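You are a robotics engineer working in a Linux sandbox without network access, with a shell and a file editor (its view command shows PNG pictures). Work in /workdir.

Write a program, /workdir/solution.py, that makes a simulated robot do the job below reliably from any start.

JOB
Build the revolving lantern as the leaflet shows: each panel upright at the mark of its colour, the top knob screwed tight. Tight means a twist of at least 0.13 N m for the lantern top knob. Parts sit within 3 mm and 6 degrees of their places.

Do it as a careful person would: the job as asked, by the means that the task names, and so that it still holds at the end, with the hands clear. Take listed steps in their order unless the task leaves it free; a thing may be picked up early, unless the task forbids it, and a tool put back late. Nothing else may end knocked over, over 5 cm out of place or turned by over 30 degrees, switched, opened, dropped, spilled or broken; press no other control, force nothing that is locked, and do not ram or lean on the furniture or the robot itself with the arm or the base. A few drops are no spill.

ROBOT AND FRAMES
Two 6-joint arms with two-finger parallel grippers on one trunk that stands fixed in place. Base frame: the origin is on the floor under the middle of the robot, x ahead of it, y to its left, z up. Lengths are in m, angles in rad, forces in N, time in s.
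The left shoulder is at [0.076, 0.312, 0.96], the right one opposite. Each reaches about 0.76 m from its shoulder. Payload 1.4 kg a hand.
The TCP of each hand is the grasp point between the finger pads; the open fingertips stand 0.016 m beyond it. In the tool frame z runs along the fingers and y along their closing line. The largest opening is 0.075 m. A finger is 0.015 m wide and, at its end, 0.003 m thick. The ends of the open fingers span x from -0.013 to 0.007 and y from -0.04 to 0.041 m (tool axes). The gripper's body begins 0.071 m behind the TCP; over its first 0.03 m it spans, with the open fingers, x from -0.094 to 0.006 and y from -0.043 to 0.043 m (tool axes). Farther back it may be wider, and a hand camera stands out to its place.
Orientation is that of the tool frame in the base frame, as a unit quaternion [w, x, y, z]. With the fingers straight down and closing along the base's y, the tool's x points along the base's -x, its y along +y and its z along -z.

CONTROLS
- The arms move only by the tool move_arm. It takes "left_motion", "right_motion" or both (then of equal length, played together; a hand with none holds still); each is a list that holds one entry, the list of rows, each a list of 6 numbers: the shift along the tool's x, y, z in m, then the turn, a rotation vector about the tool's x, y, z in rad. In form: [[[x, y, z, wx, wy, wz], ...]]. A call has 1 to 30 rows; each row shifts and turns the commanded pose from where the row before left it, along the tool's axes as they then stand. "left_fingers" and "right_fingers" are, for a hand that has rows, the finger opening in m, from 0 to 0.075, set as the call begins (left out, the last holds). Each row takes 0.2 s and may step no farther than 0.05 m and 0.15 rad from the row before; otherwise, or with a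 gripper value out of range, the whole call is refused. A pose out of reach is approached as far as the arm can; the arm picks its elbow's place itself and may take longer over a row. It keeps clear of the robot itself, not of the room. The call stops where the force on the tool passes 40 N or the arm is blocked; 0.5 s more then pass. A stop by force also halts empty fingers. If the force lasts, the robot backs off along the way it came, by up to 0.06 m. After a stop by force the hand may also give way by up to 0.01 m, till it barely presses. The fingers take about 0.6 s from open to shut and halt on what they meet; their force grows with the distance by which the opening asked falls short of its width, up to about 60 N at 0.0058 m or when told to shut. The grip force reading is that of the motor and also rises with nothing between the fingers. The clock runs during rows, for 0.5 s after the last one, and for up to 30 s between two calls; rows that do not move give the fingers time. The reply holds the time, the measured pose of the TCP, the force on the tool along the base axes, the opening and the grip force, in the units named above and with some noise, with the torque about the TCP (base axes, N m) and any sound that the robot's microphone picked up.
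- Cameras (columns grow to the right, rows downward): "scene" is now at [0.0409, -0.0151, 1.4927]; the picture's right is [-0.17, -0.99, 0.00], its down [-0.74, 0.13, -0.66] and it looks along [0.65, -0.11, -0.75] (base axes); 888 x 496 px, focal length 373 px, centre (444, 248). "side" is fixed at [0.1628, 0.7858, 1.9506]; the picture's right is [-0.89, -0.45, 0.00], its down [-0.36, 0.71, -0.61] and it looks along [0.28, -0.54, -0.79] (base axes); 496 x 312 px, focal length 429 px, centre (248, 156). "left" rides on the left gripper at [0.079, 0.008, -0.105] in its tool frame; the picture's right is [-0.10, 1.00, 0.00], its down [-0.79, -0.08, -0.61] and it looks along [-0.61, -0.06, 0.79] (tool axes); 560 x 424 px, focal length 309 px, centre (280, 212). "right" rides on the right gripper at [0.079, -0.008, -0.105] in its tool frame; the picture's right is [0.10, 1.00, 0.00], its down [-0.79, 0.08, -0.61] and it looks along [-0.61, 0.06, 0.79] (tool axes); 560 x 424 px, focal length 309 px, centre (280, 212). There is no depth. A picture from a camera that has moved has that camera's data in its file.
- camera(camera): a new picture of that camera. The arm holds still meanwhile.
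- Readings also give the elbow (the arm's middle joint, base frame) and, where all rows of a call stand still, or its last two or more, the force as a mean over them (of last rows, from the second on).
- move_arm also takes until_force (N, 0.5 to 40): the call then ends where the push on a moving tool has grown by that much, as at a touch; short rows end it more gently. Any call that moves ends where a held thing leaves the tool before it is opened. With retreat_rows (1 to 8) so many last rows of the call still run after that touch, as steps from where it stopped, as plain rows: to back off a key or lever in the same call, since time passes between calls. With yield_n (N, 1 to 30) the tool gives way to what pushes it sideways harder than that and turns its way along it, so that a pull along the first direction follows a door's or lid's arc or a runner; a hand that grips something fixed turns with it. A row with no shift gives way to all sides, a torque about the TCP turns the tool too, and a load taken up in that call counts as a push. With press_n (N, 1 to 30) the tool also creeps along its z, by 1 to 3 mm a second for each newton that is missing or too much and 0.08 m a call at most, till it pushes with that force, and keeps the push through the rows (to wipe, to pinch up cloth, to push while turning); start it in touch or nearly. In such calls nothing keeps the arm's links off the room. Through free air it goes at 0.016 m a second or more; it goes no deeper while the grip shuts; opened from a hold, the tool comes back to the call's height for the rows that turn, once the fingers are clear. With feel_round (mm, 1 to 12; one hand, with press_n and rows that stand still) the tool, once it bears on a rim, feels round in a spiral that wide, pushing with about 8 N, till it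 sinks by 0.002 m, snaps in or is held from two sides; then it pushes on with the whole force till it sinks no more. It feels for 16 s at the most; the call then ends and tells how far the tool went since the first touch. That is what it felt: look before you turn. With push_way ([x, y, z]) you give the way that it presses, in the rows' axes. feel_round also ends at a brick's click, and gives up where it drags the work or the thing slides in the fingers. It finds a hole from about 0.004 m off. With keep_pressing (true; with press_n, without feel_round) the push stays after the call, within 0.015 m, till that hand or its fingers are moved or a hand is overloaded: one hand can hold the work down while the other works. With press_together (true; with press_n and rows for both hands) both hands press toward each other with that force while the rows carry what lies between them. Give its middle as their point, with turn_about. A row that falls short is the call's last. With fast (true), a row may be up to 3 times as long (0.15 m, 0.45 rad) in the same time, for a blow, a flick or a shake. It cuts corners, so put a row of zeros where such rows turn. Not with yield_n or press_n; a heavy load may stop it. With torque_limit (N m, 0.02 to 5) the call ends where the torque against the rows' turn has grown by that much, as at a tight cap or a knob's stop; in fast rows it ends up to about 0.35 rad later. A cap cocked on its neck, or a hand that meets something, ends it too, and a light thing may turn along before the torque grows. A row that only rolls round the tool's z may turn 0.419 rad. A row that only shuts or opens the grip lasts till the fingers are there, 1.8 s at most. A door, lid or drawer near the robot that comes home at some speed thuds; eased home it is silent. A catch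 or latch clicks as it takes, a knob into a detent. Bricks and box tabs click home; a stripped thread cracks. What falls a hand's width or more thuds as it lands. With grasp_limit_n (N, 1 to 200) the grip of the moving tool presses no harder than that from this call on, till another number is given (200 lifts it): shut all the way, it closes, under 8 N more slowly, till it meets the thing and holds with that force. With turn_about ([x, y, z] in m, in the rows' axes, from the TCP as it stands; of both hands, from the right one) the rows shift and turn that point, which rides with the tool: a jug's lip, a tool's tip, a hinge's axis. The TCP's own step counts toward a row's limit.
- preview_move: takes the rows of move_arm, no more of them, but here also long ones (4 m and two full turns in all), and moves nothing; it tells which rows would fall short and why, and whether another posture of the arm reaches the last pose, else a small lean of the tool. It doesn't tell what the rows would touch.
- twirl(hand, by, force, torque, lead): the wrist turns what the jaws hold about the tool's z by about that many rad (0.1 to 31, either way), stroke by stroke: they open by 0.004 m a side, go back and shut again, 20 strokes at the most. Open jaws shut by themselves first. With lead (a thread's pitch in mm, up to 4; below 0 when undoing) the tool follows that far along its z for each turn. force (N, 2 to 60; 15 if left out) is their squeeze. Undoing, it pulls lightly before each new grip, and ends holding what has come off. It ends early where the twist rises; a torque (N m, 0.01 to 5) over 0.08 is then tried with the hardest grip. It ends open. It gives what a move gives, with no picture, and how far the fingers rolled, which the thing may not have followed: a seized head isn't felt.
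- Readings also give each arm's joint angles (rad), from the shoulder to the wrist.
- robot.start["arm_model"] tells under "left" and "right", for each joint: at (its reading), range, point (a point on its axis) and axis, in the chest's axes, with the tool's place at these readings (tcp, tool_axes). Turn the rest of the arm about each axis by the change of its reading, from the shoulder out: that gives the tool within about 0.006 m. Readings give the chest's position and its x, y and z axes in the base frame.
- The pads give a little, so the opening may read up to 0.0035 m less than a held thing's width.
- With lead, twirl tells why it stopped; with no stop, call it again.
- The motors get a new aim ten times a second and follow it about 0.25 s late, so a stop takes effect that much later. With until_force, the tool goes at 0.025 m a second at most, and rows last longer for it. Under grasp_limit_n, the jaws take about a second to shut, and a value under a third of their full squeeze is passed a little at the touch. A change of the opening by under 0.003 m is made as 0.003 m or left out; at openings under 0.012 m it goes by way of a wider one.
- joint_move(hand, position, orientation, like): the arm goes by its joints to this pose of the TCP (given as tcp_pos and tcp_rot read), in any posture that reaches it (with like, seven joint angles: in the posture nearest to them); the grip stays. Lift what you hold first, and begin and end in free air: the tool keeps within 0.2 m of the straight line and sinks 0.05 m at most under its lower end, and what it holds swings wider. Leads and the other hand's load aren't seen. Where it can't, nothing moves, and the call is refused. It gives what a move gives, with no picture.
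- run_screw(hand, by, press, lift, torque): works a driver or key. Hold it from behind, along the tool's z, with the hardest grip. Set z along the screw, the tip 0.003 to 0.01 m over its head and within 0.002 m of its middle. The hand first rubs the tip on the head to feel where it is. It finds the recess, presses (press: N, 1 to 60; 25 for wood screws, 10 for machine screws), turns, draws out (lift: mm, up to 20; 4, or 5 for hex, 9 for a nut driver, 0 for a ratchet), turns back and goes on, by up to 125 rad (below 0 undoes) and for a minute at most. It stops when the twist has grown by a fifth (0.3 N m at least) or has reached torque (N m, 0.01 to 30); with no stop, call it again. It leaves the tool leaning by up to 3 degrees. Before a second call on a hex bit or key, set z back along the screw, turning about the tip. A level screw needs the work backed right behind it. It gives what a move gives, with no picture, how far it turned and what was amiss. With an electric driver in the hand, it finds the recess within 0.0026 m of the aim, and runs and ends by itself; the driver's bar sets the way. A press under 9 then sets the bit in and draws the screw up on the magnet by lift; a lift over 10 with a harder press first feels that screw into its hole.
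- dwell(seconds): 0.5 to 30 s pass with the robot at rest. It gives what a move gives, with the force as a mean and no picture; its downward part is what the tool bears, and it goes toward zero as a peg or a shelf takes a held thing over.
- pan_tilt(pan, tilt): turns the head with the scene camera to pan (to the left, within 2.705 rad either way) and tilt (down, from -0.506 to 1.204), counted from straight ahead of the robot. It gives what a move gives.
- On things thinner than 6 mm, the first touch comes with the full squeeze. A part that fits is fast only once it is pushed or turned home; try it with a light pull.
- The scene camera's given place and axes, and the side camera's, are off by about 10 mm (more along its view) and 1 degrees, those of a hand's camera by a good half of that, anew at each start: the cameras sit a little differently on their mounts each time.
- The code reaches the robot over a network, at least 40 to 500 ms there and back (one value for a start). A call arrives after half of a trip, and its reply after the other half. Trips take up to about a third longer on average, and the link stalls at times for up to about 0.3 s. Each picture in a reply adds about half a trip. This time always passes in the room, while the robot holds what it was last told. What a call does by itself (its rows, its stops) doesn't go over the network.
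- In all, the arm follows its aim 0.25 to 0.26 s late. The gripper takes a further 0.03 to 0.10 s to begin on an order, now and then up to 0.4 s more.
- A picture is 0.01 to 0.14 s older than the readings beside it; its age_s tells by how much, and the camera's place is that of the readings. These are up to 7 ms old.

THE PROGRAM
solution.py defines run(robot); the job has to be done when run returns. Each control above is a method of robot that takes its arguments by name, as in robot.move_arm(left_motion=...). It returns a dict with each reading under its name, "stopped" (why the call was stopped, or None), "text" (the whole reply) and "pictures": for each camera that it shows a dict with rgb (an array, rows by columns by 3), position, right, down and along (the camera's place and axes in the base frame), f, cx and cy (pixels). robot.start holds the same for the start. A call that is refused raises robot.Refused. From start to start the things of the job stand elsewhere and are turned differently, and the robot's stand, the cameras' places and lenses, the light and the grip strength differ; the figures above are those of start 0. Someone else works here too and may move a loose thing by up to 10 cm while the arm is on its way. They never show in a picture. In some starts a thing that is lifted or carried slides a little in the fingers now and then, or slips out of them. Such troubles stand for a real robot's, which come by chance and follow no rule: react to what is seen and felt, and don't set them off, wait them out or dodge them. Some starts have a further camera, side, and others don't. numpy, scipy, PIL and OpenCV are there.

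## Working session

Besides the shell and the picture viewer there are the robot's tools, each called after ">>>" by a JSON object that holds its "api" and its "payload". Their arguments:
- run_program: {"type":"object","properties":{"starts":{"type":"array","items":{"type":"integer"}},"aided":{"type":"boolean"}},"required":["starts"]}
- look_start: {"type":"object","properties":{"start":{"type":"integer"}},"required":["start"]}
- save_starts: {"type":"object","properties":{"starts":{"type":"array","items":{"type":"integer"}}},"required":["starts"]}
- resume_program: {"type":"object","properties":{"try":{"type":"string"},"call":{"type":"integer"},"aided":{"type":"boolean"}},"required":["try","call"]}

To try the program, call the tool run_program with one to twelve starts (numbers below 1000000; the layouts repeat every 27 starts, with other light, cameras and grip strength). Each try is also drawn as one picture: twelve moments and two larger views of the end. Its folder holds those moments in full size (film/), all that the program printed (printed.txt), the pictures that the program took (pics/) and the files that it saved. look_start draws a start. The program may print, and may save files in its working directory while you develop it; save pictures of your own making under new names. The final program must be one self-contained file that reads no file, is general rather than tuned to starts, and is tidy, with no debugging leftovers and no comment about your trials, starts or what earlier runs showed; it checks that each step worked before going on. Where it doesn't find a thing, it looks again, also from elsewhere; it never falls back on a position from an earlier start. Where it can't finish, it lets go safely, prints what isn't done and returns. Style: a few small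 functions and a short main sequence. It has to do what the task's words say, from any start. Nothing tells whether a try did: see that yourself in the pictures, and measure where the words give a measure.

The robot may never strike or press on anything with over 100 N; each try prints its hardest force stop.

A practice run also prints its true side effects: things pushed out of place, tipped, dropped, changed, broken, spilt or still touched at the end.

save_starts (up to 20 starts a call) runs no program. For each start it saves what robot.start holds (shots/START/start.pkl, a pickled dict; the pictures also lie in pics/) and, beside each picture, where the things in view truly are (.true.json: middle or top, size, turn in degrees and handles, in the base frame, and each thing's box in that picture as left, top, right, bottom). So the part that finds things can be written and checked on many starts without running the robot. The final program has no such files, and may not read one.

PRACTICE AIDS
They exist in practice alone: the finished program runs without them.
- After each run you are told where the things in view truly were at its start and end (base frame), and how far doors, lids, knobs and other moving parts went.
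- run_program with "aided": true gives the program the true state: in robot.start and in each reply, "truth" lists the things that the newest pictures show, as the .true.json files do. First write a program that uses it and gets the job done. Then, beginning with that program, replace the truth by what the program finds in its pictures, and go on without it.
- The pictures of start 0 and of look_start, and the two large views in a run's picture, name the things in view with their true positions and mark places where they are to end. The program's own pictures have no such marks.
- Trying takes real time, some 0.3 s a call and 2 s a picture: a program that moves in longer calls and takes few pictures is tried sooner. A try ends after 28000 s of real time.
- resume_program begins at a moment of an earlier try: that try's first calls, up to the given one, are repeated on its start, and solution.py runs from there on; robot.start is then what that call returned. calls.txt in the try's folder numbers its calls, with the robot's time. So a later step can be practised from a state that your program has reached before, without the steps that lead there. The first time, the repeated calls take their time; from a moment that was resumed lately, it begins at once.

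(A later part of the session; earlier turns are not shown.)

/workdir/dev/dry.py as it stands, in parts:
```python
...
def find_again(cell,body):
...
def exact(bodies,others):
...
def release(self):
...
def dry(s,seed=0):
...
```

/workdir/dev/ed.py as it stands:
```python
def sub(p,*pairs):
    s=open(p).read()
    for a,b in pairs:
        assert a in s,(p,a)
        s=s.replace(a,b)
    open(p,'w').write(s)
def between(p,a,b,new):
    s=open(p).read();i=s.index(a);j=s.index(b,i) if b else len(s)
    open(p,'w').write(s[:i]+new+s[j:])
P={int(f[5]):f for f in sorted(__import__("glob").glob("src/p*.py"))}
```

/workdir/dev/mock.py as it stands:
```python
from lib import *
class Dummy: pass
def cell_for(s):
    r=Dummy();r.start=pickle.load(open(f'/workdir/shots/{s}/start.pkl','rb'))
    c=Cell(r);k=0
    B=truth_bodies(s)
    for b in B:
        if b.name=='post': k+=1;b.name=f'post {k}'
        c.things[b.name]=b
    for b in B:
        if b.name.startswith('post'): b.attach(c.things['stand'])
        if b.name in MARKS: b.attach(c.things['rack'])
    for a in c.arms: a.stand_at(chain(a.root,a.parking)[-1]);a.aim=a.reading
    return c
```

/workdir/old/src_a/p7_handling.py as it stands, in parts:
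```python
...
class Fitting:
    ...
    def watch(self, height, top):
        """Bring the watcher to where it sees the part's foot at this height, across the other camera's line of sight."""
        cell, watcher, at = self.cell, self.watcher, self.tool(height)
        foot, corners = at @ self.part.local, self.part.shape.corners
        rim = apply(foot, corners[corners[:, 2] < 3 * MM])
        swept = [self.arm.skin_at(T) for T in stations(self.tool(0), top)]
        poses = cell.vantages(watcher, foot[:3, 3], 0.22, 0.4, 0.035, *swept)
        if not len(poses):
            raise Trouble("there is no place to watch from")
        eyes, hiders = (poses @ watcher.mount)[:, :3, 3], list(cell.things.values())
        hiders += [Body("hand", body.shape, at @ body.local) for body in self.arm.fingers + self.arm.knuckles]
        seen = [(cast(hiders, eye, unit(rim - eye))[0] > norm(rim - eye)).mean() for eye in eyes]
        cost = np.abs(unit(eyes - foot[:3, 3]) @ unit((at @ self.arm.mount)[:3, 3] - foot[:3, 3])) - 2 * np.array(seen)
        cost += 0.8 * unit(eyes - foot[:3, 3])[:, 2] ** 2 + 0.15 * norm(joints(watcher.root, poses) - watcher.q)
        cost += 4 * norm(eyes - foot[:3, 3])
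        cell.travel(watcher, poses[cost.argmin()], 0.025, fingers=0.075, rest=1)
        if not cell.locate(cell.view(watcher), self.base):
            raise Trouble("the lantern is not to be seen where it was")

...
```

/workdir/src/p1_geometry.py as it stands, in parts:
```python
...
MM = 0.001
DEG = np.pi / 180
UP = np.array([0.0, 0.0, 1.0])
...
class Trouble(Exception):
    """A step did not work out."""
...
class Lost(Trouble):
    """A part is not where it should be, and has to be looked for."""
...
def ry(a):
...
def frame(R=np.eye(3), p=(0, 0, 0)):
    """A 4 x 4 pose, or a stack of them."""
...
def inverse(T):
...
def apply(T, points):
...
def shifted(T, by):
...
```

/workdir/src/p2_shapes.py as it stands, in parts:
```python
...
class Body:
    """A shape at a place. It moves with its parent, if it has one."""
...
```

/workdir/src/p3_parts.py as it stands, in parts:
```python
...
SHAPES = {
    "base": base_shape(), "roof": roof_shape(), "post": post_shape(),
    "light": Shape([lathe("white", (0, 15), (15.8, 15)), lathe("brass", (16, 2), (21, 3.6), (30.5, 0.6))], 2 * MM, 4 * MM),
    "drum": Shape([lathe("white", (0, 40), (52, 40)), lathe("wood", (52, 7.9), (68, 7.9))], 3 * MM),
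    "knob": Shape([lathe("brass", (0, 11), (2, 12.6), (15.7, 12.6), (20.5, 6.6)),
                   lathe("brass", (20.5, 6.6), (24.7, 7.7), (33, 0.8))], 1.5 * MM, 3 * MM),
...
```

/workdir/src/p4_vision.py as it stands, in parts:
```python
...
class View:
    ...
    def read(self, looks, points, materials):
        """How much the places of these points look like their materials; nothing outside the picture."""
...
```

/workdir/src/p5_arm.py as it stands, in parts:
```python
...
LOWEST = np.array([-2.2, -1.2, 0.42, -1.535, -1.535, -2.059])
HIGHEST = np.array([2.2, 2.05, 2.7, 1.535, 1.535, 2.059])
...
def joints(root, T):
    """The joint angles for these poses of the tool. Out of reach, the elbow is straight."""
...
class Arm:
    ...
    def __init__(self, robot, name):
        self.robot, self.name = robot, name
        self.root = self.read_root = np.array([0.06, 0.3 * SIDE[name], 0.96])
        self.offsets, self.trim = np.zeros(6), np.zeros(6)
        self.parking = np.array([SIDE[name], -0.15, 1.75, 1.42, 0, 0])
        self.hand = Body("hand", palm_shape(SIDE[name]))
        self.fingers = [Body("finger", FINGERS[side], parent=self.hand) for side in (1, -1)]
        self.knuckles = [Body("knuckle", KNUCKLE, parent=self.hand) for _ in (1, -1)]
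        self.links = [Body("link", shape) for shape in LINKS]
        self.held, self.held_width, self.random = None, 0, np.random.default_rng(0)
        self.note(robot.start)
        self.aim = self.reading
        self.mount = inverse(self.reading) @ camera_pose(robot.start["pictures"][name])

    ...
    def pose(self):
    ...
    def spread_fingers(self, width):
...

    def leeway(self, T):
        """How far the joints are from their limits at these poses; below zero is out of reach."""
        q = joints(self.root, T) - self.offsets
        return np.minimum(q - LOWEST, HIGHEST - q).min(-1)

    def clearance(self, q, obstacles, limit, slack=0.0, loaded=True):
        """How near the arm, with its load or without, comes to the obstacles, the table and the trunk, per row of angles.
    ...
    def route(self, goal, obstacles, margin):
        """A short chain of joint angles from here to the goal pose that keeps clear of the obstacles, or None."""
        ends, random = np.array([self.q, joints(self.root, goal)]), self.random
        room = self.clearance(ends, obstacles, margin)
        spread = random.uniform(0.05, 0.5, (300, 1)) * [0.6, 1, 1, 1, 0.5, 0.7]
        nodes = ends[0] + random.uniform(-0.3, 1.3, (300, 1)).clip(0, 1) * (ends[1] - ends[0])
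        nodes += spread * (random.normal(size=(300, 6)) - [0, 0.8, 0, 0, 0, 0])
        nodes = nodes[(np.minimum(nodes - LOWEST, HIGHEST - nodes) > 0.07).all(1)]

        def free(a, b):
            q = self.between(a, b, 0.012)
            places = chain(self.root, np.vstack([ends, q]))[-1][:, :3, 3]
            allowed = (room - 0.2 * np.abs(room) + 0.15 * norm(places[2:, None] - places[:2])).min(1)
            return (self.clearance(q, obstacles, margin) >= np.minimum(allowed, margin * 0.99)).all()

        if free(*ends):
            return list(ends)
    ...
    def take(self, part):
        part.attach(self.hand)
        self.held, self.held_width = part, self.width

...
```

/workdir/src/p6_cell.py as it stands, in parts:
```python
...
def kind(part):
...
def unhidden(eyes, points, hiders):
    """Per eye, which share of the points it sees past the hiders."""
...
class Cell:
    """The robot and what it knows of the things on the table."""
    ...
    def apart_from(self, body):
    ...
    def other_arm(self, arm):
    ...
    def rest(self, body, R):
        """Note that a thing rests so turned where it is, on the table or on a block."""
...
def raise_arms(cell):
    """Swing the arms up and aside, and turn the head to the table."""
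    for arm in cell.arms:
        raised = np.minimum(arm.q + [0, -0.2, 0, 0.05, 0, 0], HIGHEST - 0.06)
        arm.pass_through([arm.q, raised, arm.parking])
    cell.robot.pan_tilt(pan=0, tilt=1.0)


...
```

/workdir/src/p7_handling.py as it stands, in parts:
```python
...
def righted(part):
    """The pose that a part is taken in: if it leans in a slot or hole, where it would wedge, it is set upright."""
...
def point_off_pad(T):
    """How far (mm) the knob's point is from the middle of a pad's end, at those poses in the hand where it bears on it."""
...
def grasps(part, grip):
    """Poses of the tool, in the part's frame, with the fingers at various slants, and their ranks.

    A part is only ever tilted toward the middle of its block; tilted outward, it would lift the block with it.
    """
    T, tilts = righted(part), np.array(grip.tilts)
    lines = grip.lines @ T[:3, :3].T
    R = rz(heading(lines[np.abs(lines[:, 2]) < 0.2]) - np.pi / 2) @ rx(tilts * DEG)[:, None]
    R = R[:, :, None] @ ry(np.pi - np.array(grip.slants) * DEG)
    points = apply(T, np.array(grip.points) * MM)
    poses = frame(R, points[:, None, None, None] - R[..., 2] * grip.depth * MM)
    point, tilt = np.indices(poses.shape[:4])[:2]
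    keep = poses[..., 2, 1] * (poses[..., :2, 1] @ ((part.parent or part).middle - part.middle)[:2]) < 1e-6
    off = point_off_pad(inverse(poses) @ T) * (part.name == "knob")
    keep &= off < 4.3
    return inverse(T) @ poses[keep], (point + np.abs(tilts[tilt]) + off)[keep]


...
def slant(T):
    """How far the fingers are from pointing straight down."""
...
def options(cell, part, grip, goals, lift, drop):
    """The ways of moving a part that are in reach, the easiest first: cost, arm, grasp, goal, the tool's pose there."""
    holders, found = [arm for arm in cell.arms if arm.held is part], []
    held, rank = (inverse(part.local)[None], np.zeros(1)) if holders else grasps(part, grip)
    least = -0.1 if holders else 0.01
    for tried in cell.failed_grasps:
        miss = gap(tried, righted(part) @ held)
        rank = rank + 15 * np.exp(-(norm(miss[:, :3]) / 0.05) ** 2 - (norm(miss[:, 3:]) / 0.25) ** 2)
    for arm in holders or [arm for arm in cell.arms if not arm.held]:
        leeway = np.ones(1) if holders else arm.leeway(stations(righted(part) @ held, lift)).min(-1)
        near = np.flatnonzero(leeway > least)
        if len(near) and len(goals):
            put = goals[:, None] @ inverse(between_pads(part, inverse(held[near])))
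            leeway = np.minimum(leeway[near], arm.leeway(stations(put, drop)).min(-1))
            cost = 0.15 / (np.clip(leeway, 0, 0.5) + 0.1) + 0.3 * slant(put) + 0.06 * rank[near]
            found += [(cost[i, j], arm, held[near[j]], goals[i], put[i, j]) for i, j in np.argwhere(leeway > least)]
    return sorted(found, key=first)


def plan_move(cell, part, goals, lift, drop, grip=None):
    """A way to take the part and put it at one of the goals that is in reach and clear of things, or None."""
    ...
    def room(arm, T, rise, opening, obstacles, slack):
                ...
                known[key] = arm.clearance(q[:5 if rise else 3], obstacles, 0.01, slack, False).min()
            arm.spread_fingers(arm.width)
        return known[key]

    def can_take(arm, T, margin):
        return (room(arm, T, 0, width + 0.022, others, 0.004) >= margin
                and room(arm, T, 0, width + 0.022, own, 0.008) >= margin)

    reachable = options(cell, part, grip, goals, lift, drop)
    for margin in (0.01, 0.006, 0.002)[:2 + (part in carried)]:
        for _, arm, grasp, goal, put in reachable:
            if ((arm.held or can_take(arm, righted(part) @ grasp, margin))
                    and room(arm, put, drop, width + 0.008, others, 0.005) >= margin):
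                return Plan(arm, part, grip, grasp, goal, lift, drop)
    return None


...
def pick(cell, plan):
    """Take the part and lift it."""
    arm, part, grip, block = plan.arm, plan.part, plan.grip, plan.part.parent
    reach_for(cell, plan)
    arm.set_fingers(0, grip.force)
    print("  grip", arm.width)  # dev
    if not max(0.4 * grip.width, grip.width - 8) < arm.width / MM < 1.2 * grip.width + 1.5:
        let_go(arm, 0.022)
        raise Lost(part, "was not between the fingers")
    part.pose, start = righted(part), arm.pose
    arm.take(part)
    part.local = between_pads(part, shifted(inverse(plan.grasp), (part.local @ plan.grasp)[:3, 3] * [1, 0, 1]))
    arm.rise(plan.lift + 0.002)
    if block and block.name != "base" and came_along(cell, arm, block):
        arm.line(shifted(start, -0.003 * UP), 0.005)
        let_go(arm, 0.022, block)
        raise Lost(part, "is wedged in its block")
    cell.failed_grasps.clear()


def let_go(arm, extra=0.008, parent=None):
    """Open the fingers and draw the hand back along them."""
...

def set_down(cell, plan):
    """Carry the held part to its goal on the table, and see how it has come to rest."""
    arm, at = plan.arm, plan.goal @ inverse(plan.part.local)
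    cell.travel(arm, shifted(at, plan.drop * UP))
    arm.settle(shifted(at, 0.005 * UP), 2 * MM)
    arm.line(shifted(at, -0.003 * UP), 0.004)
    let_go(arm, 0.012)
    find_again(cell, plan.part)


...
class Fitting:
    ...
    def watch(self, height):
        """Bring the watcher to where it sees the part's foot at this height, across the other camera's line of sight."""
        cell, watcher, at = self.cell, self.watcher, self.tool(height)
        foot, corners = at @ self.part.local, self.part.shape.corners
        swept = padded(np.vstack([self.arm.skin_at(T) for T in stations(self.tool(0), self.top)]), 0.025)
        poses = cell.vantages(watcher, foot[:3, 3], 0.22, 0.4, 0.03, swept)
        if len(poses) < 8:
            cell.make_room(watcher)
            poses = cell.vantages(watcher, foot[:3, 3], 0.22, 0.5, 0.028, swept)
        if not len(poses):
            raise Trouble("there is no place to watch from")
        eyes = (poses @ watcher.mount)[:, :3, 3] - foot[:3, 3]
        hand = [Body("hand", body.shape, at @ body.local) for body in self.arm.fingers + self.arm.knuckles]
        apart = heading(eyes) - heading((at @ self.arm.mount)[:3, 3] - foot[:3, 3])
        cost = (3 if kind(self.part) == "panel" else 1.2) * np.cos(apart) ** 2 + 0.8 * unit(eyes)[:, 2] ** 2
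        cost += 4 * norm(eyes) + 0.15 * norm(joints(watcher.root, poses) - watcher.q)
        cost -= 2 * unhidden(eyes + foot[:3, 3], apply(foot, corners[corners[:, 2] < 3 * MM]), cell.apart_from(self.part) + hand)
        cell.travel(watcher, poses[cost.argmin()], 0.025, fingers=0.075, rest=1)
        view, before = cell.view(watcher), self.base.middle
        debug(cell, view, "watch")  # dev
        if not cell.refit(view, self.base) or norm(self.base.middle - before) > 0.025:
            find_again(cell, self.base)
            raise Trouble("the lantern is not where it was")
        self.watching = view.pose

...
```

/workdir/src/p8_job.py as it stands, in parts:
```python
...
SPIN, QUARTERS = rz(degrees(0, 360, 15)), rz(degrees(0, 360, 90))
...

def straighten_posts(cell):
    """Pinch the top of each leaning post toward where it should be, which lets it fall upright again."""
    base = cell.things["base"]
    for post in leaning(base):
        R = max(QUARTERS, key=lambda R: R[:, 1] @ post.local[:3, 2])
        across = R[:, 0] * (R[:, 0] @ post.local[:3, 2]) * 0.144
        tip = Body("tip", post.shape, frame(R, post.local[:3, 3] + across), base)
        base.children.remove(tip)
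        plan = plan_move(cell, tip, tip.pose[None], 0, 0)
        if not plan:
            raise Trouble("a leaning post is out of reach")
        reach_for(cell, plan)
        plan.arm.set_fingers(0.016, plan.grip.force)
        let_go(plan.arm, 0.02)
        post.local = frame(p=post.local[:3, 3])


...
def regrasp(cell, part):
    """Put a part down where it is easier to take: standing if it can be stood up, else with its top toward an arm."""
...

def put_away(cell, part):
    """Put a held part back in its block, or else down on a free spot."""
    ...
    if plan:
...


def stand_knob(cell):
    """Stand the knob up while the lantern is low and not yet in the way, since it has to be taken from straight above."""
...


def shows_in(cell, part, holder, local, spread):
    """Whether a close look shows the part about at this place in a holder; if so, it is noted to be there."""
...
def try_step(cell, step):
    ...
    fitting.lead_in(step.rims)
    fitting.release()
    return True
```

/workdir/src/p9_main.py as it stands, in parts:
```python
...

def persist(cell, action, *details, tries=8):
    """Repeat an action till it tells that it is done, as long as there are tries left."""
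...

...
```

```bash
cd /workdir; python3 - <<'E'
import sys;sys.path.insert(0,'dev')
from ed import *
sub(P[7],('''    reachable = options(cell, part, grip, goals, lift, drop)
    for margin in (0.01, 0.006, 0.002)[:2 + (part in carried)]:
        for _, arm, grasp, goal, put in reachable:
            if ((arm.held or can_take(arm, righted(part) @ grasp, margin))
                    and room(arm, put, drop, width + 0.008, others, 0.005) >= margin):
''','''    def can_put(arm, T, margin):
        return (room(arm, T, drop, width + 0.008, others, 0.005) >= margin
                and (kind(part) != "panel" or room(arm, T, drop, width, others, 0.003) >= margin))

    reachable = options(cell, part, grip, goals, lift, drop)
    for margin in (0.01, 0.006, 0.002)[:2 + (part in carried)]:
        for _, arm, grasp, goal, put in reachable:
            if (arm.held or can_take(arm, righted(part) @ grasp, margin)) and can_put(arm, put, margin):
'''),
('''        raise Lost(part, "is wedged in its block")
    cell.failed_grasps.clear()
''','''        raise Lost(part, "is wedged in its block")
'''),
('''    """Carry the held part to its goal on the table, and see how it has come to rest."""''','''    """Carry the held part to its goal, and let go of it there."""'''),
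('''    let_go(arm, 0.012)
    find_again(cell, plan.part)
''','''    let_go(arm, 0.012)
'''),
('''        cost -= 2 * unhidden(eyes + foot[:3, 3], apply(foot, corners[corners[:, 2] < 3 * MM]), cell.apart_from(self.part) + hand)
''','''        rim = apply(foot, corners[corners[:, 2] < 3 * MM])
        cost -= 2 * unhidden(eyes + foot[:3, 3], rim, cell.apart_from(self.part) + hand)
'''))
for k in 6,7,8:
    s=open(P[k]).read().replace('failed_grasps','tried_grasps');open(P[k],'w').write(s)
sub(P[8],('''            set_down(cell, plan)
            return True
''','''            set_down(cell, plan)
            find_again(cell, part)
            return True
'''))
between(P[8],'def put_away','def stand_knob','''def put_back(cell, part):
    """Put a held part back in its block or, if it has none, on a free spot. True if there is a way to."""
    block, home = cell.homes[part]
    if not block:
        return regrasp(cell, part)
    plan = plan_move(cell, part, block.pose @ home @ frame(QUARTERS[::2]), 0, 0.03)
    if plan:
        set_down(cell, plan)
        if not shows_in(cell, part, block, home, (1, 1, 4, 2, 2, 2)):
            raise Lost(part, "is not back in its block")
    return bool(plan)


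def put_away(cell, part):
    if not (put_back(cell, part) or regrasp(cell, part)):
        raise Trouble(f"there is no place to put the {part.name}")


def check_hands(cell, step):
    """Put away what the step does not need, and give up a hold on its part that keeps failing."""
    for arm in cell.arms:
        if arm.held and arm.held.name != step.name:
            put_away(cell, arm.held)
        elif arm.held:
            arm.setbacks += 1
            if arm.setbacks > (0 if step.name == "knob" else 2):
                put_back(cell, arm.held)


''')
between(P[8],'''    for arm in cell.arms:
        if arm.held and arm.held.name != step.name:
            put_away(cell, arm.held)
        elif arm.held and step.name == "knob":''','    straighten_posts(cell)\n','    check_hands(cell, step)\n')
sub(P[8],('''    fitting.release()
    return True''','''    fitting.release()
    cell.tried_grasps.clear()
    return True'''))
sub(P[5],('self.held, self.held_width, self.random = None, 0, np.random.default_rng(0)','self.held, self.held_width, self.setbacks, self.random = None, 0, 0, np.random.default_rng(0)'),
('self.held, self.held_width = part, self.width','self.held, self.held_width, self.setbacks = part, self.width, 0'))
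sub(P[9],('tries=8)','tries=10)'))
E
cat src/p1_geometry.py; cd dev; OMP_NUM_THREADS=1 python3 _r.py; cat > _t.py <<'E'
from dry import *
import traceback
_b=Cell.back_out
def back(self,arm):
    f=sys._getframe(1);g=f.f_locals['goal'];ob=f.f_locals['obstacles']
    print('NO WAY',[x.name for x in traceback.extract_stack()][-6:],arm.held and arm.held.name,arm.pose[:3,3].round(3),g[:3,3].round(3),arm.clearance(np.array([arm.q,joints(arm.root,g)]),ob,0.03),arm.leeway(g),self.other_arm(arm).pose[:3,3].round(3));raise SystemExit
Cell.back_out=back
dry(79)
E
OMP_NUM_THREADS=1 python3 _t.py; sed -n 120,160p ../runs/037_start79/calls.txt | awk '{printf "%s:%s:%s ",$1,$2,substr($4,1,1)}'
```

```text
import itertools
from collections import namedtuple

import cv2
import numpy as np
from scipy.optimize import least_squares
from scipy.sparse.csgraph import dijkstra
from scipy.spatial import ConvexHull, cKDTree
from scipy.spatial.transform import Rotation

MM = 0.001
DEG = np.pi / 180
UP = np.array([0.0, 0.0, 1.0])
TABLE = 0.74
SIDE = {"left": 1, "right": -1}


class Trouble(Exception):
    """A step did not work out."""


class Stopped(Trouble):
    """An arm did not get to the end of its move."""


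class Lost(Trouble):
    """A part is not where it should be, and has to be looked for."""

    def __init__(self, part, what):
        super().__init__(f"the {part.name} {what}")
        self.part = part


# ---------------------------------------------------------------- frames

def turn(vector):
    return Rotation.from_rotvec(np.reshape(vector, (-1, 3))).as_matrix().reshape(np.shape(vector) + (3,))


def rx(a):
    return turn(np.multiply.outer(a, [1, 0, 0]))


def ry(a):
    return turn(np.multiply.outer(a, [0, 1, 0]))


def rz(a):
    return turn(np.multiply.outer(a, UP))


def frame(R=np.eye(3), p=(0, 0, 0)):
    """A 4 x 4 pose, or a stack of them."""
    T = np.zeros(np.broadcast_shapes(np.shape(R)[:-2], np.shape(p)[:-1]) + (4, 4))
    T[..., :3, :3], T[..., :3, 3], T[..., 3, 3] = R, p, 1
    return T


def inverse(T):
    return np.linalg.inv(T)


def apply(T, points):
    points = np.asarray(points)
    return points @ T[..., :3, :3].swapaxes(-1, -2) + (T[..., None, :3, 3] if points.ndim > 1 else T[..., :3, 3])


def shifted(T, by):
    return frame(T[..., :3, :3], T[..., :3, 3] + by)


def nudge(d):
    """The frame that a shift and a rotation vector lead to."""
    return frame(turn(d[..., 3:]), d[..., :3])


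def gap(A, B):
    """The shift and the rotation vector from frame A to frame B, in A's axes."""
    D = inverse(A) @ B
    shift = D[..., :3, 3]
    return np.concatenate([shift, Rotation.from_matrix(D[..., :3, :3].reshape(-1, 3, 3)).as_rotvec().reshape(shift.shape)], -1)


def norm(v):
    return np.linalg.norm(v, axis=-1)


def unit(v):
    return v / (norm(v)[..., None] + 1e-12)


def heading(v):
    return np.arctan2(v[..., 1], v[..., 0])


def wrap(a, period=2 * np.pi):
    return (a + period / 2) % period - period / 2


def lean(T):
    """How far the frame's z axis is from upright."""
    return np.arccos(np.clip(T[..., 2, 2], -1, 1))


def upright(T):
    """The frame turned the shortest way so that its z axis points up."""
    return frame(turn(unit(np.cross(T[:3, 2], UP)) * lean(T)) @ T[:3, :3], T[:3, 3])


def first(item):
    return item[0]


def degrees(*span):
    return np.arange(*span) * DEG


0.381 0.091 -96 no plan 0.11053824424743652
0.381 0.091 -95 no plan 0.13075780868530273
0.383 0.089 -96.5 no plan 0.10861063003540039
0.379 0.093 -97 no plan 0.06347894668579102
0.381 0.08 -96 right slant 60 grasp [ 27.   0. 113.] (np.float64(0.0031334646700453914), 'post 2') 0.8408386707305908
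NO WAY ['dry', 'persist', 'try_step', 'lead_in', 'travel', 'back'] light [0.642 0.161 0.787] [0.372 0.105 0.808] [0.0217 0.0081] 0.22177534672786559 [ 0.301 -0.066  0.87 ]
120:302.5:c 121:330.3:m 122:330.4:c 123:330.7:c 124:334.1:m 125:335.7:m 126:335.9:c 127:336.2:c 128:339.3:m 129:341.4:m 130:343.2:m 131:344.3:m 132:345.1:m 133:345.9:m 134:346.8:m 135:348.2:m 136:365.7:m 137:371.6:m 138:371.7:c 139:372.6:c 140:377.8:m 141:377.9:c 142:379.2:m 143:381.5:m 144:383.3:m 145:385.1:m 146:385.9:m 147:390.6:m 148:390.7:c 149:395.8:m 150:395.9:c 151:396.2:c 152:399.3:m 153:401.3:m 154:401.4:c 155:401.8:c 156:404.7:m 157:404.9:c 158:405.2:c 159:410.0:m 160:410.1:c 
```

```bash
cd /workdir; grep -l "^shift" runs/*/log.txt | while read f; do awk -v f=$f '/^== /{last=$0} /^shift/{ if (last ~ /post|green|yellow|blue|red|roof/) print f, last, $0}' $f; done | cut -c1-200; cd dev; cat > _s.py <<'E'
from dry import *
arm=cell_for(79).arms[1]
posts=[Body('p',SHAPES['post'],frame(p=(s*0.056,0,0.010-0.0235))) for s in (1,-1)]
print('   ',list(range(-50,76,5)))
for x in (0,-15,15,-30,30):
    row=[]
    for s in range(-50,76,5):
        R=ry(np.pi-s*DEG);arm.hand.pose=frame(R,np.array([x,0,111])*MM-R[:,2]*0.003);g=[]
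        for w in 0.0041,0.012:
            arm.spread_fingers(w);g.append(exact(arm.fingers+arm.knuckles,posts)[0]*1e3)
        row.append(round(min(g)))
    print(x,row)
print(ry(np.pi-30*DEG)[:,2])
E
OMP_NUM_THREADS=1 python3 _s.py
```

```text
runs/034_start76/log.txt == try_step post 4 ok: call 352, view 96, 797 s, cpu 108 shift [195.8  -5.4   0.1  -0.6  -0.2  -8.2] 0.01
runs/035_start102/log.txt == try_step post 3 ok: call 321, view 83, 603 s, cpu 98 shift [ 10.5 -26.2  -2.    1.2   1.1 -90.5] 0.045
runs/035_start103/log.txt == try_step post 4 ok: call 445, view 123, 863 s, cpu 185 shift [194.1  -0.9   0.5  -0.5   0.3  82.2] 0.01
    [-50, -45, -40, -35, -30, -25, -20, -15, -10, -5, 0, 5, 10, 15, 20, 25, 30, 35, 40, 45, 50, 55, 60, 65, 70, 75]
0 [-3, -3, -3, -3, -2, -1, -1, -1, 2, 7, 11, 15, 17, 20, 22, 24, 21, 19, 16, 13, 8, 4, -1, -3, -3, -3]
-15 [-3, -3, -3, -3, -3, -1, 1, 5, 11, 16, 21, 22, 20, 17, 16, 14, 12, 9, 6, 3, 0, -1, -1, -1, -3, -3]
15 [-3, -3, -3, -3, -2, -2, -2, -2, -2, -2, 1, 4, 8, 10, 11, 13, 15, 17, 19, 19, 17, 11, 6, 0, -3, -3]
-30 [-3, -3, -3, -3, -3, -3, -1, 5, 9, 10, 10, 8, 7, 6, 5, 3, 0, -1, -2, -2, -2, -3, -3, -3, -3, -3]
30 [-3, -3, -3, -3, -3, -3, -3, -3, -3, -3, -3, -3, -2, -2, 0, 1, 2, 3, 4, 4, 4, 3, 3, 3, 3, 3]
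[ 0.5    0.    -0.866]
```

```bash
cd /workdir; python3 - <<'E'
import sys;sys.path.insert(0,'dev')
from ed import *
sub(P[7],('''    A part is only ever tilted toward the middle of its block; tilted outward, it would lift the block with it.
    """
    T, tilts = righted(part), np.array(grip.tilts)
''','''    A part is only ever tilted toward the middle of its block; tilted outward, it would lift the block with it.
    To pass between the posts, the fingers take a panel the farther ahead the more they slant.
    """
    T, tilts, slants = righted(part), np.array(grip.tilts), np.array(grip.slants)
'''),
('ry(np.pi - np.array(grip.slants) * DEG)','ry(np.pi - slants * DEG)'),
('''    off = point_off_pad(inverse(poses) @ T) * (part.name == "knob")
''','''    if kind(part) == "panel":
        ahead = -np.sign(poses[..., :3, 0] @ T[:3, 0]) * np.array(grip.points)[point, 0]
        keep &= np.abs(slants - 25 - 0.75 * ahead) < 27.5
    off = point_off_pad(inverse(poses) @ T) * (part.name == "knob")
'''))
sub(P[5],('''        nodes = nodes[(np.minimum(nodes - LOWEST, HIGHEST - nodes) > 0.07).all(1)]
''','''        above = shifted(np.array([self.pose, goal]), np.multiply.outer([[0.04], [0.1], [0.17]], UP)).reshape(-1, 4, 4)
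        nodes = np.vstack([joints(self.root, above), nodes])
        nodes = nodes[self.joint_leeway(nodes) > 0.07]
'''),
('''    def leeway(self, T):
        """How far the joints are from their limits at these poses; below zero is out of reach."""
        q = joints(self.root, T) - self.offsets
        return np.minimum(q - LOWEST, HIGHEST - q).min(-1)
''','''    def joint_leeway(self, q):
        """How far the joints are from their limits at these angles; below zero is out of reach."""
        return np.minimum(q - self.offsets - LOWEST, HIGHEST - q + self.offsets).min(-1)

    def leeway(self, T):
        return self.joint_leeway(joints(self.root, T))
'''))
sub(P[1],('''    shift = D[..., :3, 3]
    return np.concatenate([shift, Rotation.from_matrix(D[..., :3, :3].reshape(-1, 3, 3)).as_rotvec().reshape(shift.shape)], -1)
''','''    shift, turns = D[..., :3, 3], Rotation.from_matrix(D[..., :3, :3].reshape(-1, 3, 3))
    return np.concatenate([shift, turns.as_rotvec().reshape(shift.shape)], -1)
'''))
E
cd dev; OMP_NUM_THREADS=1 timeout 570 python3 dry.py '[79]+list(range(25))+[26]' > /tmp/dry.txt; cat /tmp/dry.txt
```

```text
0 edge 0.31: re-knob; shift[ -5  -9 -33]; at [0.38 0.06] -5; shift[15  1  0]; tilt red 3; at [ 0.38 -0.09] -5; arc 31 |  | 55s
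79 edge 0.33: re-knob*; re-knob; shift[  1 -10  36]; at [0.4  0.06] -5; shift[18  2  0]; tilt red 3; at [ 0.4  -0.12] -5; arc 31 |  | 60s
1 edge 0.26: re-knob*; re-knob; shift[-10   8  29]; at [ 0.35 -0.05] -5; at [ 0.35 -0.05] -5; arc 31 |  | 36s
2 edge 0.30: re-knob*; re-knob; shift[ 2 17 17]; at [ 0.38 -0.07] -5; tilt red 7; at [ 0.38 -0.07] -5; arc 31 |  | 40s
4 edge 0.22: re-knob; shift[  8 -25 -30]; at [ 0.34 -0.04] -5; at [ 0.34 -0.04] -5; arc 31 |  | 46s
3 edge 0.31: re-knob*; re-knob; shift[ 6 26 24]; at [ 0.38 -0.09] -5; at [ 0.38 -0.09] -5; arc 31 |  | 82s
5 edge 0.37: re-knob*; re-knob; shift[ -1   7 -32]; at [0.45 0.07] -5; shift[  2 -24   0]; shift[-1  6  0]; tilt red 7; re-roof*; at [ 0.45 -0.11] -5; arc 10 | knob=0.05 | 60s
6 edge 0.33: re-knob*; re-knob; shift[  6  12 -11]; at [ 0.4  -0.12] -5; at [ 0.4  -0.12] -5; arc 31 |  | 53s
7 edge 0.28: re-knob; re-knob; shift[-5 12 -1]; at [0.35 0.01] -5; shift[4 0 0]; at [0.35 0.06] -5; arc 31 |  | 47s
8 edge 0.26: re-knob; shift[ -9  14 -13]; at [ 0.34 -0.04] -5; at [ 0.34 -0.04] -5; arc 31 |  | 41s
10 edge 0.25: re-knob; re-knob; shift[10 -1 17]; at [ 0.48 -0.09] -13; shift[ -1 -15   8]; at [ 0.34 -0.04] -5; arc 31 |  | 63s
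11 edge 0.29: re-knob*; re-knob; shift[  6  19 -50]; at [ 0.37 -0.07] -5; at [ 0.37 -0.07] -5; arc 31 |  | 50s
12 edge 0.26: re-knob*; re-knob; re-knob; shift[ 8  6 -6]; at [ 0.34 -0.04] -5; at [ 0.34 -0.04] -5; arc 31 |  | 47s
9 edge 0.31: re-knob*; re-knob; re-knob*; re-knob; shift[ 0 12  4]; at [ 0.38 -0.09] -5; ?the right arm finds no free way.; ?the right arm finds no free way.; at [ 0.38 -0.09] -5; arc 31 |  | 199s
13 edge 0.30: re-knob*; re-knob; shift[  6 -12  -4]; at [ 0.38 -0.09] -5; at [ 0.38 -0.09] -5; arc 31 |  | 52s
14 edge 0.22: re-knob; re-knob; shift[-15   1 -16]; at [ 0.33 -0.03] -5; at [ 0.33 -0.03] -5; arc 31 |  | 60s
15 edge 0.31: re-knob*; re-knob; shift[-13 -10 -14]; at [ 0.38 -0.07] -5; tilt red 3; at [ 0.38 -0.07] -5; arc 31 |  | 50s
```

```bash
cd /workdir/dev; (OMP_NUM_THREADS=1 timeout 400 python3 - > /tmp/dry2.txt <<'E' &
from dry import *
for s in list(range(16,25))+[26]: print(dry(s),flush=True)
E
); sed -i 's/dry(79)/dry(int(sys.argv[1]))/' _t.py; time OMP_NUM_THREADS=1 python3 _t.py 9; cat /tmp/dry2.txt
```

```text
NO WAY ['try_step', 'make_ready', '<lambda>', 'make_room', 'travel', 'back'] None [ 0.182 -0.035  0.97 ] [ 0.175 -0.479  1.03 ] [0.0255 0.03  ] 0.1149999999999991 [ 0.332 -0.016  0.917]
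16 edge 0.37: re-knob*; re-knob; shift[  9 -11 -21]; at [ 0.45 -0.06] -5; tilt red 7; at [ 0.45 -0.06] -5; arc 6 | green=0.02 | 55s
real	1m41.896s
user	1m31.816s
sys	0m0.283s
```

```bash
cd /workdir/dev; OMP_NUM_THREADS=1 timeout 280 python3 - > /tmp/dry3.txt <<'E'
from dry import *
for s in (26,24,23,22): print(dry(s),flush=True)
E
cat /tmp/dry2.txt /tmp/dry3.txt
```

```text
16 edge 0.37: re-knob*; re-knob; shift[  9 -11 -21]; at [ 0.45 -0.06] -5; tilt red 7; at [ 0.45 -0.06] -5; arc 6 | green=0.02 | 55s
17 edge 0.32: re-knob; re-knob; shift[ 9 -8 16]; at [ 0.39 -0.11] -5; tilt red 7; at [ 0.39 -0.11] -5; arc 31 |  | 54s
18 edge 0.27: re-knob*; re-knob; at [0.57 0.14] 24; shift[  1  24 -29]; at [0.35 0.05] -5; arc 31 |  | 43s
19 edge 0.20: re-knob; shift[-14 -25   6]; at [ 0.34 -0.04] -5; at [ 0.34 -0.04] -5; arc 31 |  | 73s
20 edge 0.26: re-knob; re-knob; shift[ 4 11 -8]; re-light; at [ 0.35 -0.05] -5; at [ 0.35 -0.05] -5; arc 31 |  | 43s
26 edge 0.30: re-knob*; re-knob; shift[-17   6  44]; at [ 0.37 -0.08] -5; tilt red 3; at [ 0.37 -0.08] -5; arc 31 |  | 43s
24 edge 0.23: re-knob; shift[-16  23 -15]; at [0.32 0.02] -5; at [0.32 0.02] -5; arc 31 |  | 52s
23 edge 0.25: re-knob*; re-knob; re-knob; shift[  5  15 -27]; at [ 0.34 -0.05] -5; at [ 0.34 -0.05] -5; arc 31 |  | 46s
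22 edge 0.36: re-knob; re-knob; shift[  -5  -10 -100]; at [0.44 0.12] -5; shift[-2 21  8]; tilt green 3; tilt red 7; at [ 0.44 -0.09] 3; arc 11 | blue=0.08 | 53s
```

```bash
cd /workdir; pkill -f "python3 -$" ; tail -2 /tmp/dry2.txt; python3 dev/build.py; cp solution.py old/solution_038.py; rm -rf old/src_k; cp -r src old/src_k; md5sum solution.py
```

```text
20 edge 0.26: re-knob; re-knob; shift[ 4 11 -8]; re-light; at [ 0.35 -0.05] -5; at [ 0.35 -0.05] -5; arc 31 |  | 43s
21 edge 0.37: re-knob*; re-knob; shift[-4 -8  0]; at [ 0.45 -0.12] -5; tilt red 7; at [ 0.45 -0.12] -5; arc 13 |  | 46s
2111 lines, longest 125
325dee7d57a27095462c2d4ce392e9d7  solution.py
```

>>> {"api": "run_program", "payload": {"starts": [106,140,144,162]}}

```text
start 106: the program ran to its end; ended at 1780 s after 892 calls; force stops 0; side effects: none; picture: runs/039_start106/film.png
truly, at the start (base frame, m): lantern base middle [0.482, 0.002, 0.83], turned -131.0 degrees; battery tea light middle [0.646, 0.166, 0.755], turned -179.0 degrees; paper fish drum middle [0.43, -0.172, 0.774], turned -165.0 degrees; grooved post middle [0.403, 0.372, 0.824], turned -89.0 degrees; grooved post middle [0.404, 0.324, 0.824], turned -89.0 degrees; grooved post middle [0.406, 0.276, 0.824], turned -89.0 degrees; grooved post middle [0.407, 0.228, 0.824], turned -89.0 degrees; carp panel middle [0.558, -0.321, 0.805], turned -87.0 degrees; moon panel middle [0.408, -0.328, 0.805], turned -87.0 degrees; lotus panel middle [0.504, -0.324, 0.805], turned -87.0 degrees; boat panel middle [0.458, -0.326, 0.805], turned -87.0 degrees; lantern roof middle [0.64, 0.312, 0.752], turned -66.0 degrees; lantern top knob middle [0.64, -0.203, 0.753], turned -138.0 degrees; post block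 middle [0.405, 0.3, 0.752], turned -89.0 degrees; slotted block middle [0.481, -0.325, 0.753], turned -87.0 degrees
truly, at the end (base frame, m): lantern base middle [0.382, 0.064, 0.83], turned -96.0 degrees; battery tea light middle [0.357, 0.066, 0.773], turned 130.0 degrees; paper fish drum middle [0.381, 0.064, 0.836], turned -106.0 degrees; grooved post middle [0.321, 0.014, 0.824], turned -95.0 degrees; grooved post middle [0.332, 0.125, 0.824], turned -96.0 degrees; grooved post middle [0.443, 0.114, 0.824], turned -96.0 degrees; grooved post middle [0.432, 0.002, 0.824], turned -96.0 degrees; carp panel middle [0.326, 0.07, 0.823], turned 85.0 degrees; lotus panel middle [0.438, 0.058, 0.823], turned 84.0 degrees; boat panel middle [0.388, 0.119, 0.823], turned -6.0 degrees; lantern roof middle [0.382, 0.063, 0.896], turned -96.0 degrees; lantern top knob middle [0.382, 0.064, 0.924], turned -75.0 degrees; post block middle [0.405, 0.3, 0.752], turned -89.0 degrees; slotted block middle [0.482, -0.325, 0.753], turned -86.0 degrees
Trying again: the base has slipped out of the fingers.
Trying again: the base is not where it was.
Trying again: the left arm finds no free way.
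Trying again: the left arm stopped: out of reach.
Trying again: the left arm finds no free way.
The lantern is built and its knob is tight.

start 140: the program ran to its end; ended at 2139 s after 1081 calls; force stops 0; side effects: none; picture: runs/039_start140/film.png
truly, at the start (base frame, m): lantern base middle [0.492, 0.013, 0.83], turned 27.0 degrees; battery tea light middle [0.401, -0.15, 0.755], turned 1.0 degrees; paper fish drum middle [0.682, -0.108, 0.774], turned -167.0 degrees; grooved post middle [0.429, 0.352, 0.824], turned -74.0 degrees; grooved post middle [0.442, 0.305, 0.824], turned -74.0 degrees; grooved post middle [0.455, 0.259, 0.824], turned -74.0 degrees; grooved post middle [0.468, 0.213, 0.824], turned -74.0 degrees; carp panel middle [0.583, -0.384, 0.805], turned -109.0 degrees; moon panel middle [0.442, -0.334, 0.805], turned -109.0 degrees; lotus panel middle [0.532, -0.366, 0.805], turned -109.0 degrees; boat panel middle [0.489, -0.35, 0.805], turned -109.0 degrees; lantern roof middle [0.777, 0.324, 0.752], turned -86.0 degrees; lantern top knob middle [0.706, 0.007, 0.753], turned -58.0 degrees; post block middle [0.448, 0.282, 0.752], turned -74.0 degrees; slotted block middle [0.511, -0.358, 0.753], turned -109.0 degrees
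truly, at the end (base frame, m): lantern base middle [0.434, -0.166, 0.83], turned -96.0 degrees; paper fish drum middle [0.435, -0.166, 0.836], turned -135.0 degrees; grooved post middle [0.373, -0.217, 0.824], turned -95.0 degrees; grooved post middle [0.384, -0.105, 0.824], turned -96.0 degrees; grooved post middle [0.496, -0.116, 0.824], turned 174.0 degrees; grooved post middle [0.485, -0.228, 0.824], turned -96.0 degrees; carp panel middle [0.379, -0.16, 0.823], turned -96.0 degrees; moon panel middle [0.43, -0.222, 0.823], turned 174.0 degrees; lotus panel middle [0.49, -0.172, 0.823], turned -95.0 degrees; boat panel middle [0.439, -0.11, 0.823], turned 174.0 degrees; lantern roof middle [0.435, -0.167, 0.896], turned -96.0 degrees; lantern top knob middle [0.434, -0.166, 0.924], turned -94.0 degrees; post block middle [0.448, 0.282, 0.752], turned -74.0 degrees; slotted block middle [0.511, -0.359, 0.753], turned -109.0 degrees
Trying again: the post 1 does not go in.
Trying again: the post 2 does not go in.
The lantern is built and its knob is tight.

start 144: the program ran to its end; ended at 1739 s after 883 calls; force stops 0; side effects: none; picture: runs/039_start144/film.png
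truly, at the start (base frame, m): lantern base middle [0.495, -0.112, 0.83], turned 81.0 degrees; battery tea light middle [0.426, 0.029, 0.755], turned 144.0 degrees; paper fish drum middle [0.676, -0.06, 0.774], turned -108.0 degrees; grooved post middle [0.471, 0.248, 0.824], turned -96.0 degrees; grooved post middle [0.466, 0.201, 0.824], turned -96.0 degrees; grooved post middle [0.461, 0.153, 0.824], turned -96.0 degrees; grooved post middle [0.457, 0.105, 0.824], turned -96.0 degrees; carp panel middle [0.528, -0.354, 0.805], turned -73.0 degrees; moon panel middle [0.385, -0.399, 0.805], turned -73.0 degrees; lotus panel middle [0.477, -0.37, 0.805], turned -73.0 degrees; boat panel middle [0.433, -0.384, 0.805], turned -73.0 degrees; lantern roof middle [0.652, 0.144, 0.752], turned -21.0 degrees; lantern top knob middle [0.648, -0.2, 0.753], turned -66.0 degrees; slotted block middle [0.455, -0.377, 0.753], turned -73.0 degrees; post block middle [0.464, 0.177, 0.752], turned -96.0 degrees
truly, at the end (base frame, m): lantern base middle [0.383, -0.108, 0.83], turned 85.0 degrees; battery tea light middle [0.408, -0.11, 0.773], turned -130.0 degrees; paper fish drum middle [0.383, -0.108, 0.836], turned -163.0 degrees; grooved post middle [0.443, -0.057, 0.824], turned -95.0 degrees; grooved post middle [0.434, -0.169, 0.824], turned 175.0 degrees; grooved post middle [0.322, -0.159, 0.824], turned 176.0 degrees; grooved post middle [0.332, -0.048, 0.824], turned 175.0 degrees; carp panel middle [0.44, -0.112, 0.823], turned 85.0 degrees; moon panel middle [0.388, -0.052, 0.823], turned -4.0 degrees; lotus panel middle [0.328, -0.103, 0.823], turned 85.0 degrees; boat panel middle [0.379, -0.164, 0.823], turned -5.0 degrees; lantern roof middle [0.383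, -0.108, 0.896], turned -95.0 degrees; lantern top knob middle [0.383, -0.108, 0.924], turned 71.0 degrees; slotted block middle [0.455, -0.377, 0.753], turned -73.0 degrees
Trying again: the knob is not where it was.
The lantern is built and its knob is tight.

start 162: the program ran to its end; ended at 1486 s after 741 calls; force stops 0; side effects: none; picture: runs/039_start162/film.png
truly, at the start (base frame, m): lantern base middle [0.485, 0.062, 0.83], turned -62.0 degrees; battery tea light middle [0.353, -0.097, 0.755], turned 109.0 degrees; paper fish drum middle [0.589, -0.144, 0.774], turned -162.0 degrees; grooved post middle [0.438, 0.391, 0.824], turned -72.0 degrees; grooved post middle [0.453, 0.345, 0.824], turned -72.0 degrees; grooved post middle [0.468, 0.3, 0.824], turned -72.0 degrees; grooved post middle [0.482, 0.254, 0.824], turned -72.0 degrees; carp panel middle [0.553, -0.344, 0.805], turned -97.0 degrees; moon panel middle [0.404, -0.325, 0.805], turned -97.0 degrees; lotus panel middle [0.5, -0.337, 0.805], turned -97.0 degrees; boat panel middle [0.454, -0.331, 0.805], turned -97.0 degrees; lantern roof middle [0.71, 0.321, 0.752], turned -47.0 degrees; lantern top knob middle [0.448, -0.138, 0.753], turned -6.0 degrees; post block middle [0.46, 0.323, 0.752], turned -72.0 degrees; slotted block middle [0.477, -0.334, 0.753], turned -97.0 degrees
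truly, at the end (base frame, m): lantern base middle [0.345, -0.141, 0.83], turned -31.0 degrees; battery tea light middle [0.332, -0.163, 0.773], turned -100.0 degrees; paper fish drum middle [0.346, -0.141, 0.836], turned -172.0 degrees; grooved post middle [0.364, -0.218, 0.824], turned 148.0 degrees; grooved post middle [0.268, -0.159, 0.824], turned 148.0 degrees; grooved post middle [0.327, -0.064, 0.824], turned -122.0 degrees; grooved post middle [0.422, -0.122, 0.824], turned -122.0 degrees; carp panel middle [0.316, -0.189, 0.823], turned 148.0 degrees; moon panel middle [0.393, -0.17, 0.823], turned 58.0 degrees; lotus panel middle [0.375, -0.094, 0.823], turned 148.0 degrees; boat panel middle [0.297, -0.111, 0.823], turned -122.0 degrees; lantern roof middle [0.345, -0.141, 0.896], turned -122.0 degrees; lantern top knob middle [0.363, -0.509, 0.756], turned -108.0 degrees; post block middle [0.46, 0.323, 0.752], turned -72.0 degrees; slotted block middle [0.479, -0.334, 0.753], turned -98.0 degrees
Trying again: the lantern is not where it was.
Trying again: the base was not between the fingers.
Trying again: the base was not between the fingers.
Trying again: the base was not between the fingers.
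Trying again: the base was not between the fingers.
Trying again: the base was not between the fingers.
Trying again: the base was not between the fingers.
Trying again: the base was not between the fingers.
Trying again: the base was not between the fingers.
Trying again: the base was not between the fingers.
Trying again: the base was not between the fingers.
Not done: fitting knob, tightening the knob.
```

```bash
cd /workdir; md5sum solution.py; d=runs/039_start162; cat $d/printed.txt; ls $d/pics | grep png | sort -n | tail -85 | tr '\n' ' ' | sed 's/.png//g'
```

```text
325dee7d57a27095462c2d4ce392e9d7  solution.py
Trying again: the lantern is not where it was.
Trying again: the base was not between the fingers.
Trying again: the base was not between the fingers.
Trying again: the base was not between the fingers.
Trying again: the base was not between the fingers.
Trying again: the base was not between the fingers.
Trying again: the base was not between the fingers.
Trying again: the base was not between the fingers.
Trying again: the base was not between the fingers.
Trying again: the base was not between the fingers.
Trying again: the base was not between the fingers.
Not done: fitting knob, tightening the knob.
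425_left 434_right 435_left 443_right 444_left 458_right 459_left 462_scene 464_right 471_right 473_left 476_right 477_left 479_right 480_left 487_right 488_left 495_right 496_left 511_right 512_left 516_scene 518_right 525_right 527_left 529_right 530_left 533_right 534_left 542_right 544_left 552_right 553_left 566_right 567_left 570_scene 572_right 579_right 581_left 583_right 584_left 587_right 588_left 597_right 598_left 607_right 608_left 621_right 622_left 625_scene 627_left 638_right 640_left 641_right 646_scene 648_right 650_right 652_left 653_right 656_left 657_right 666_left 667_right 681_left 682_right 686_scene 688_right 697_scene 699_right 709_scene 711_right 719_scene 722_left 731_scene 733_left 741_scene 743_right 751_scene 754_right 762_scene 764_right 772_scene 774_left 783_scene 785_left 
```

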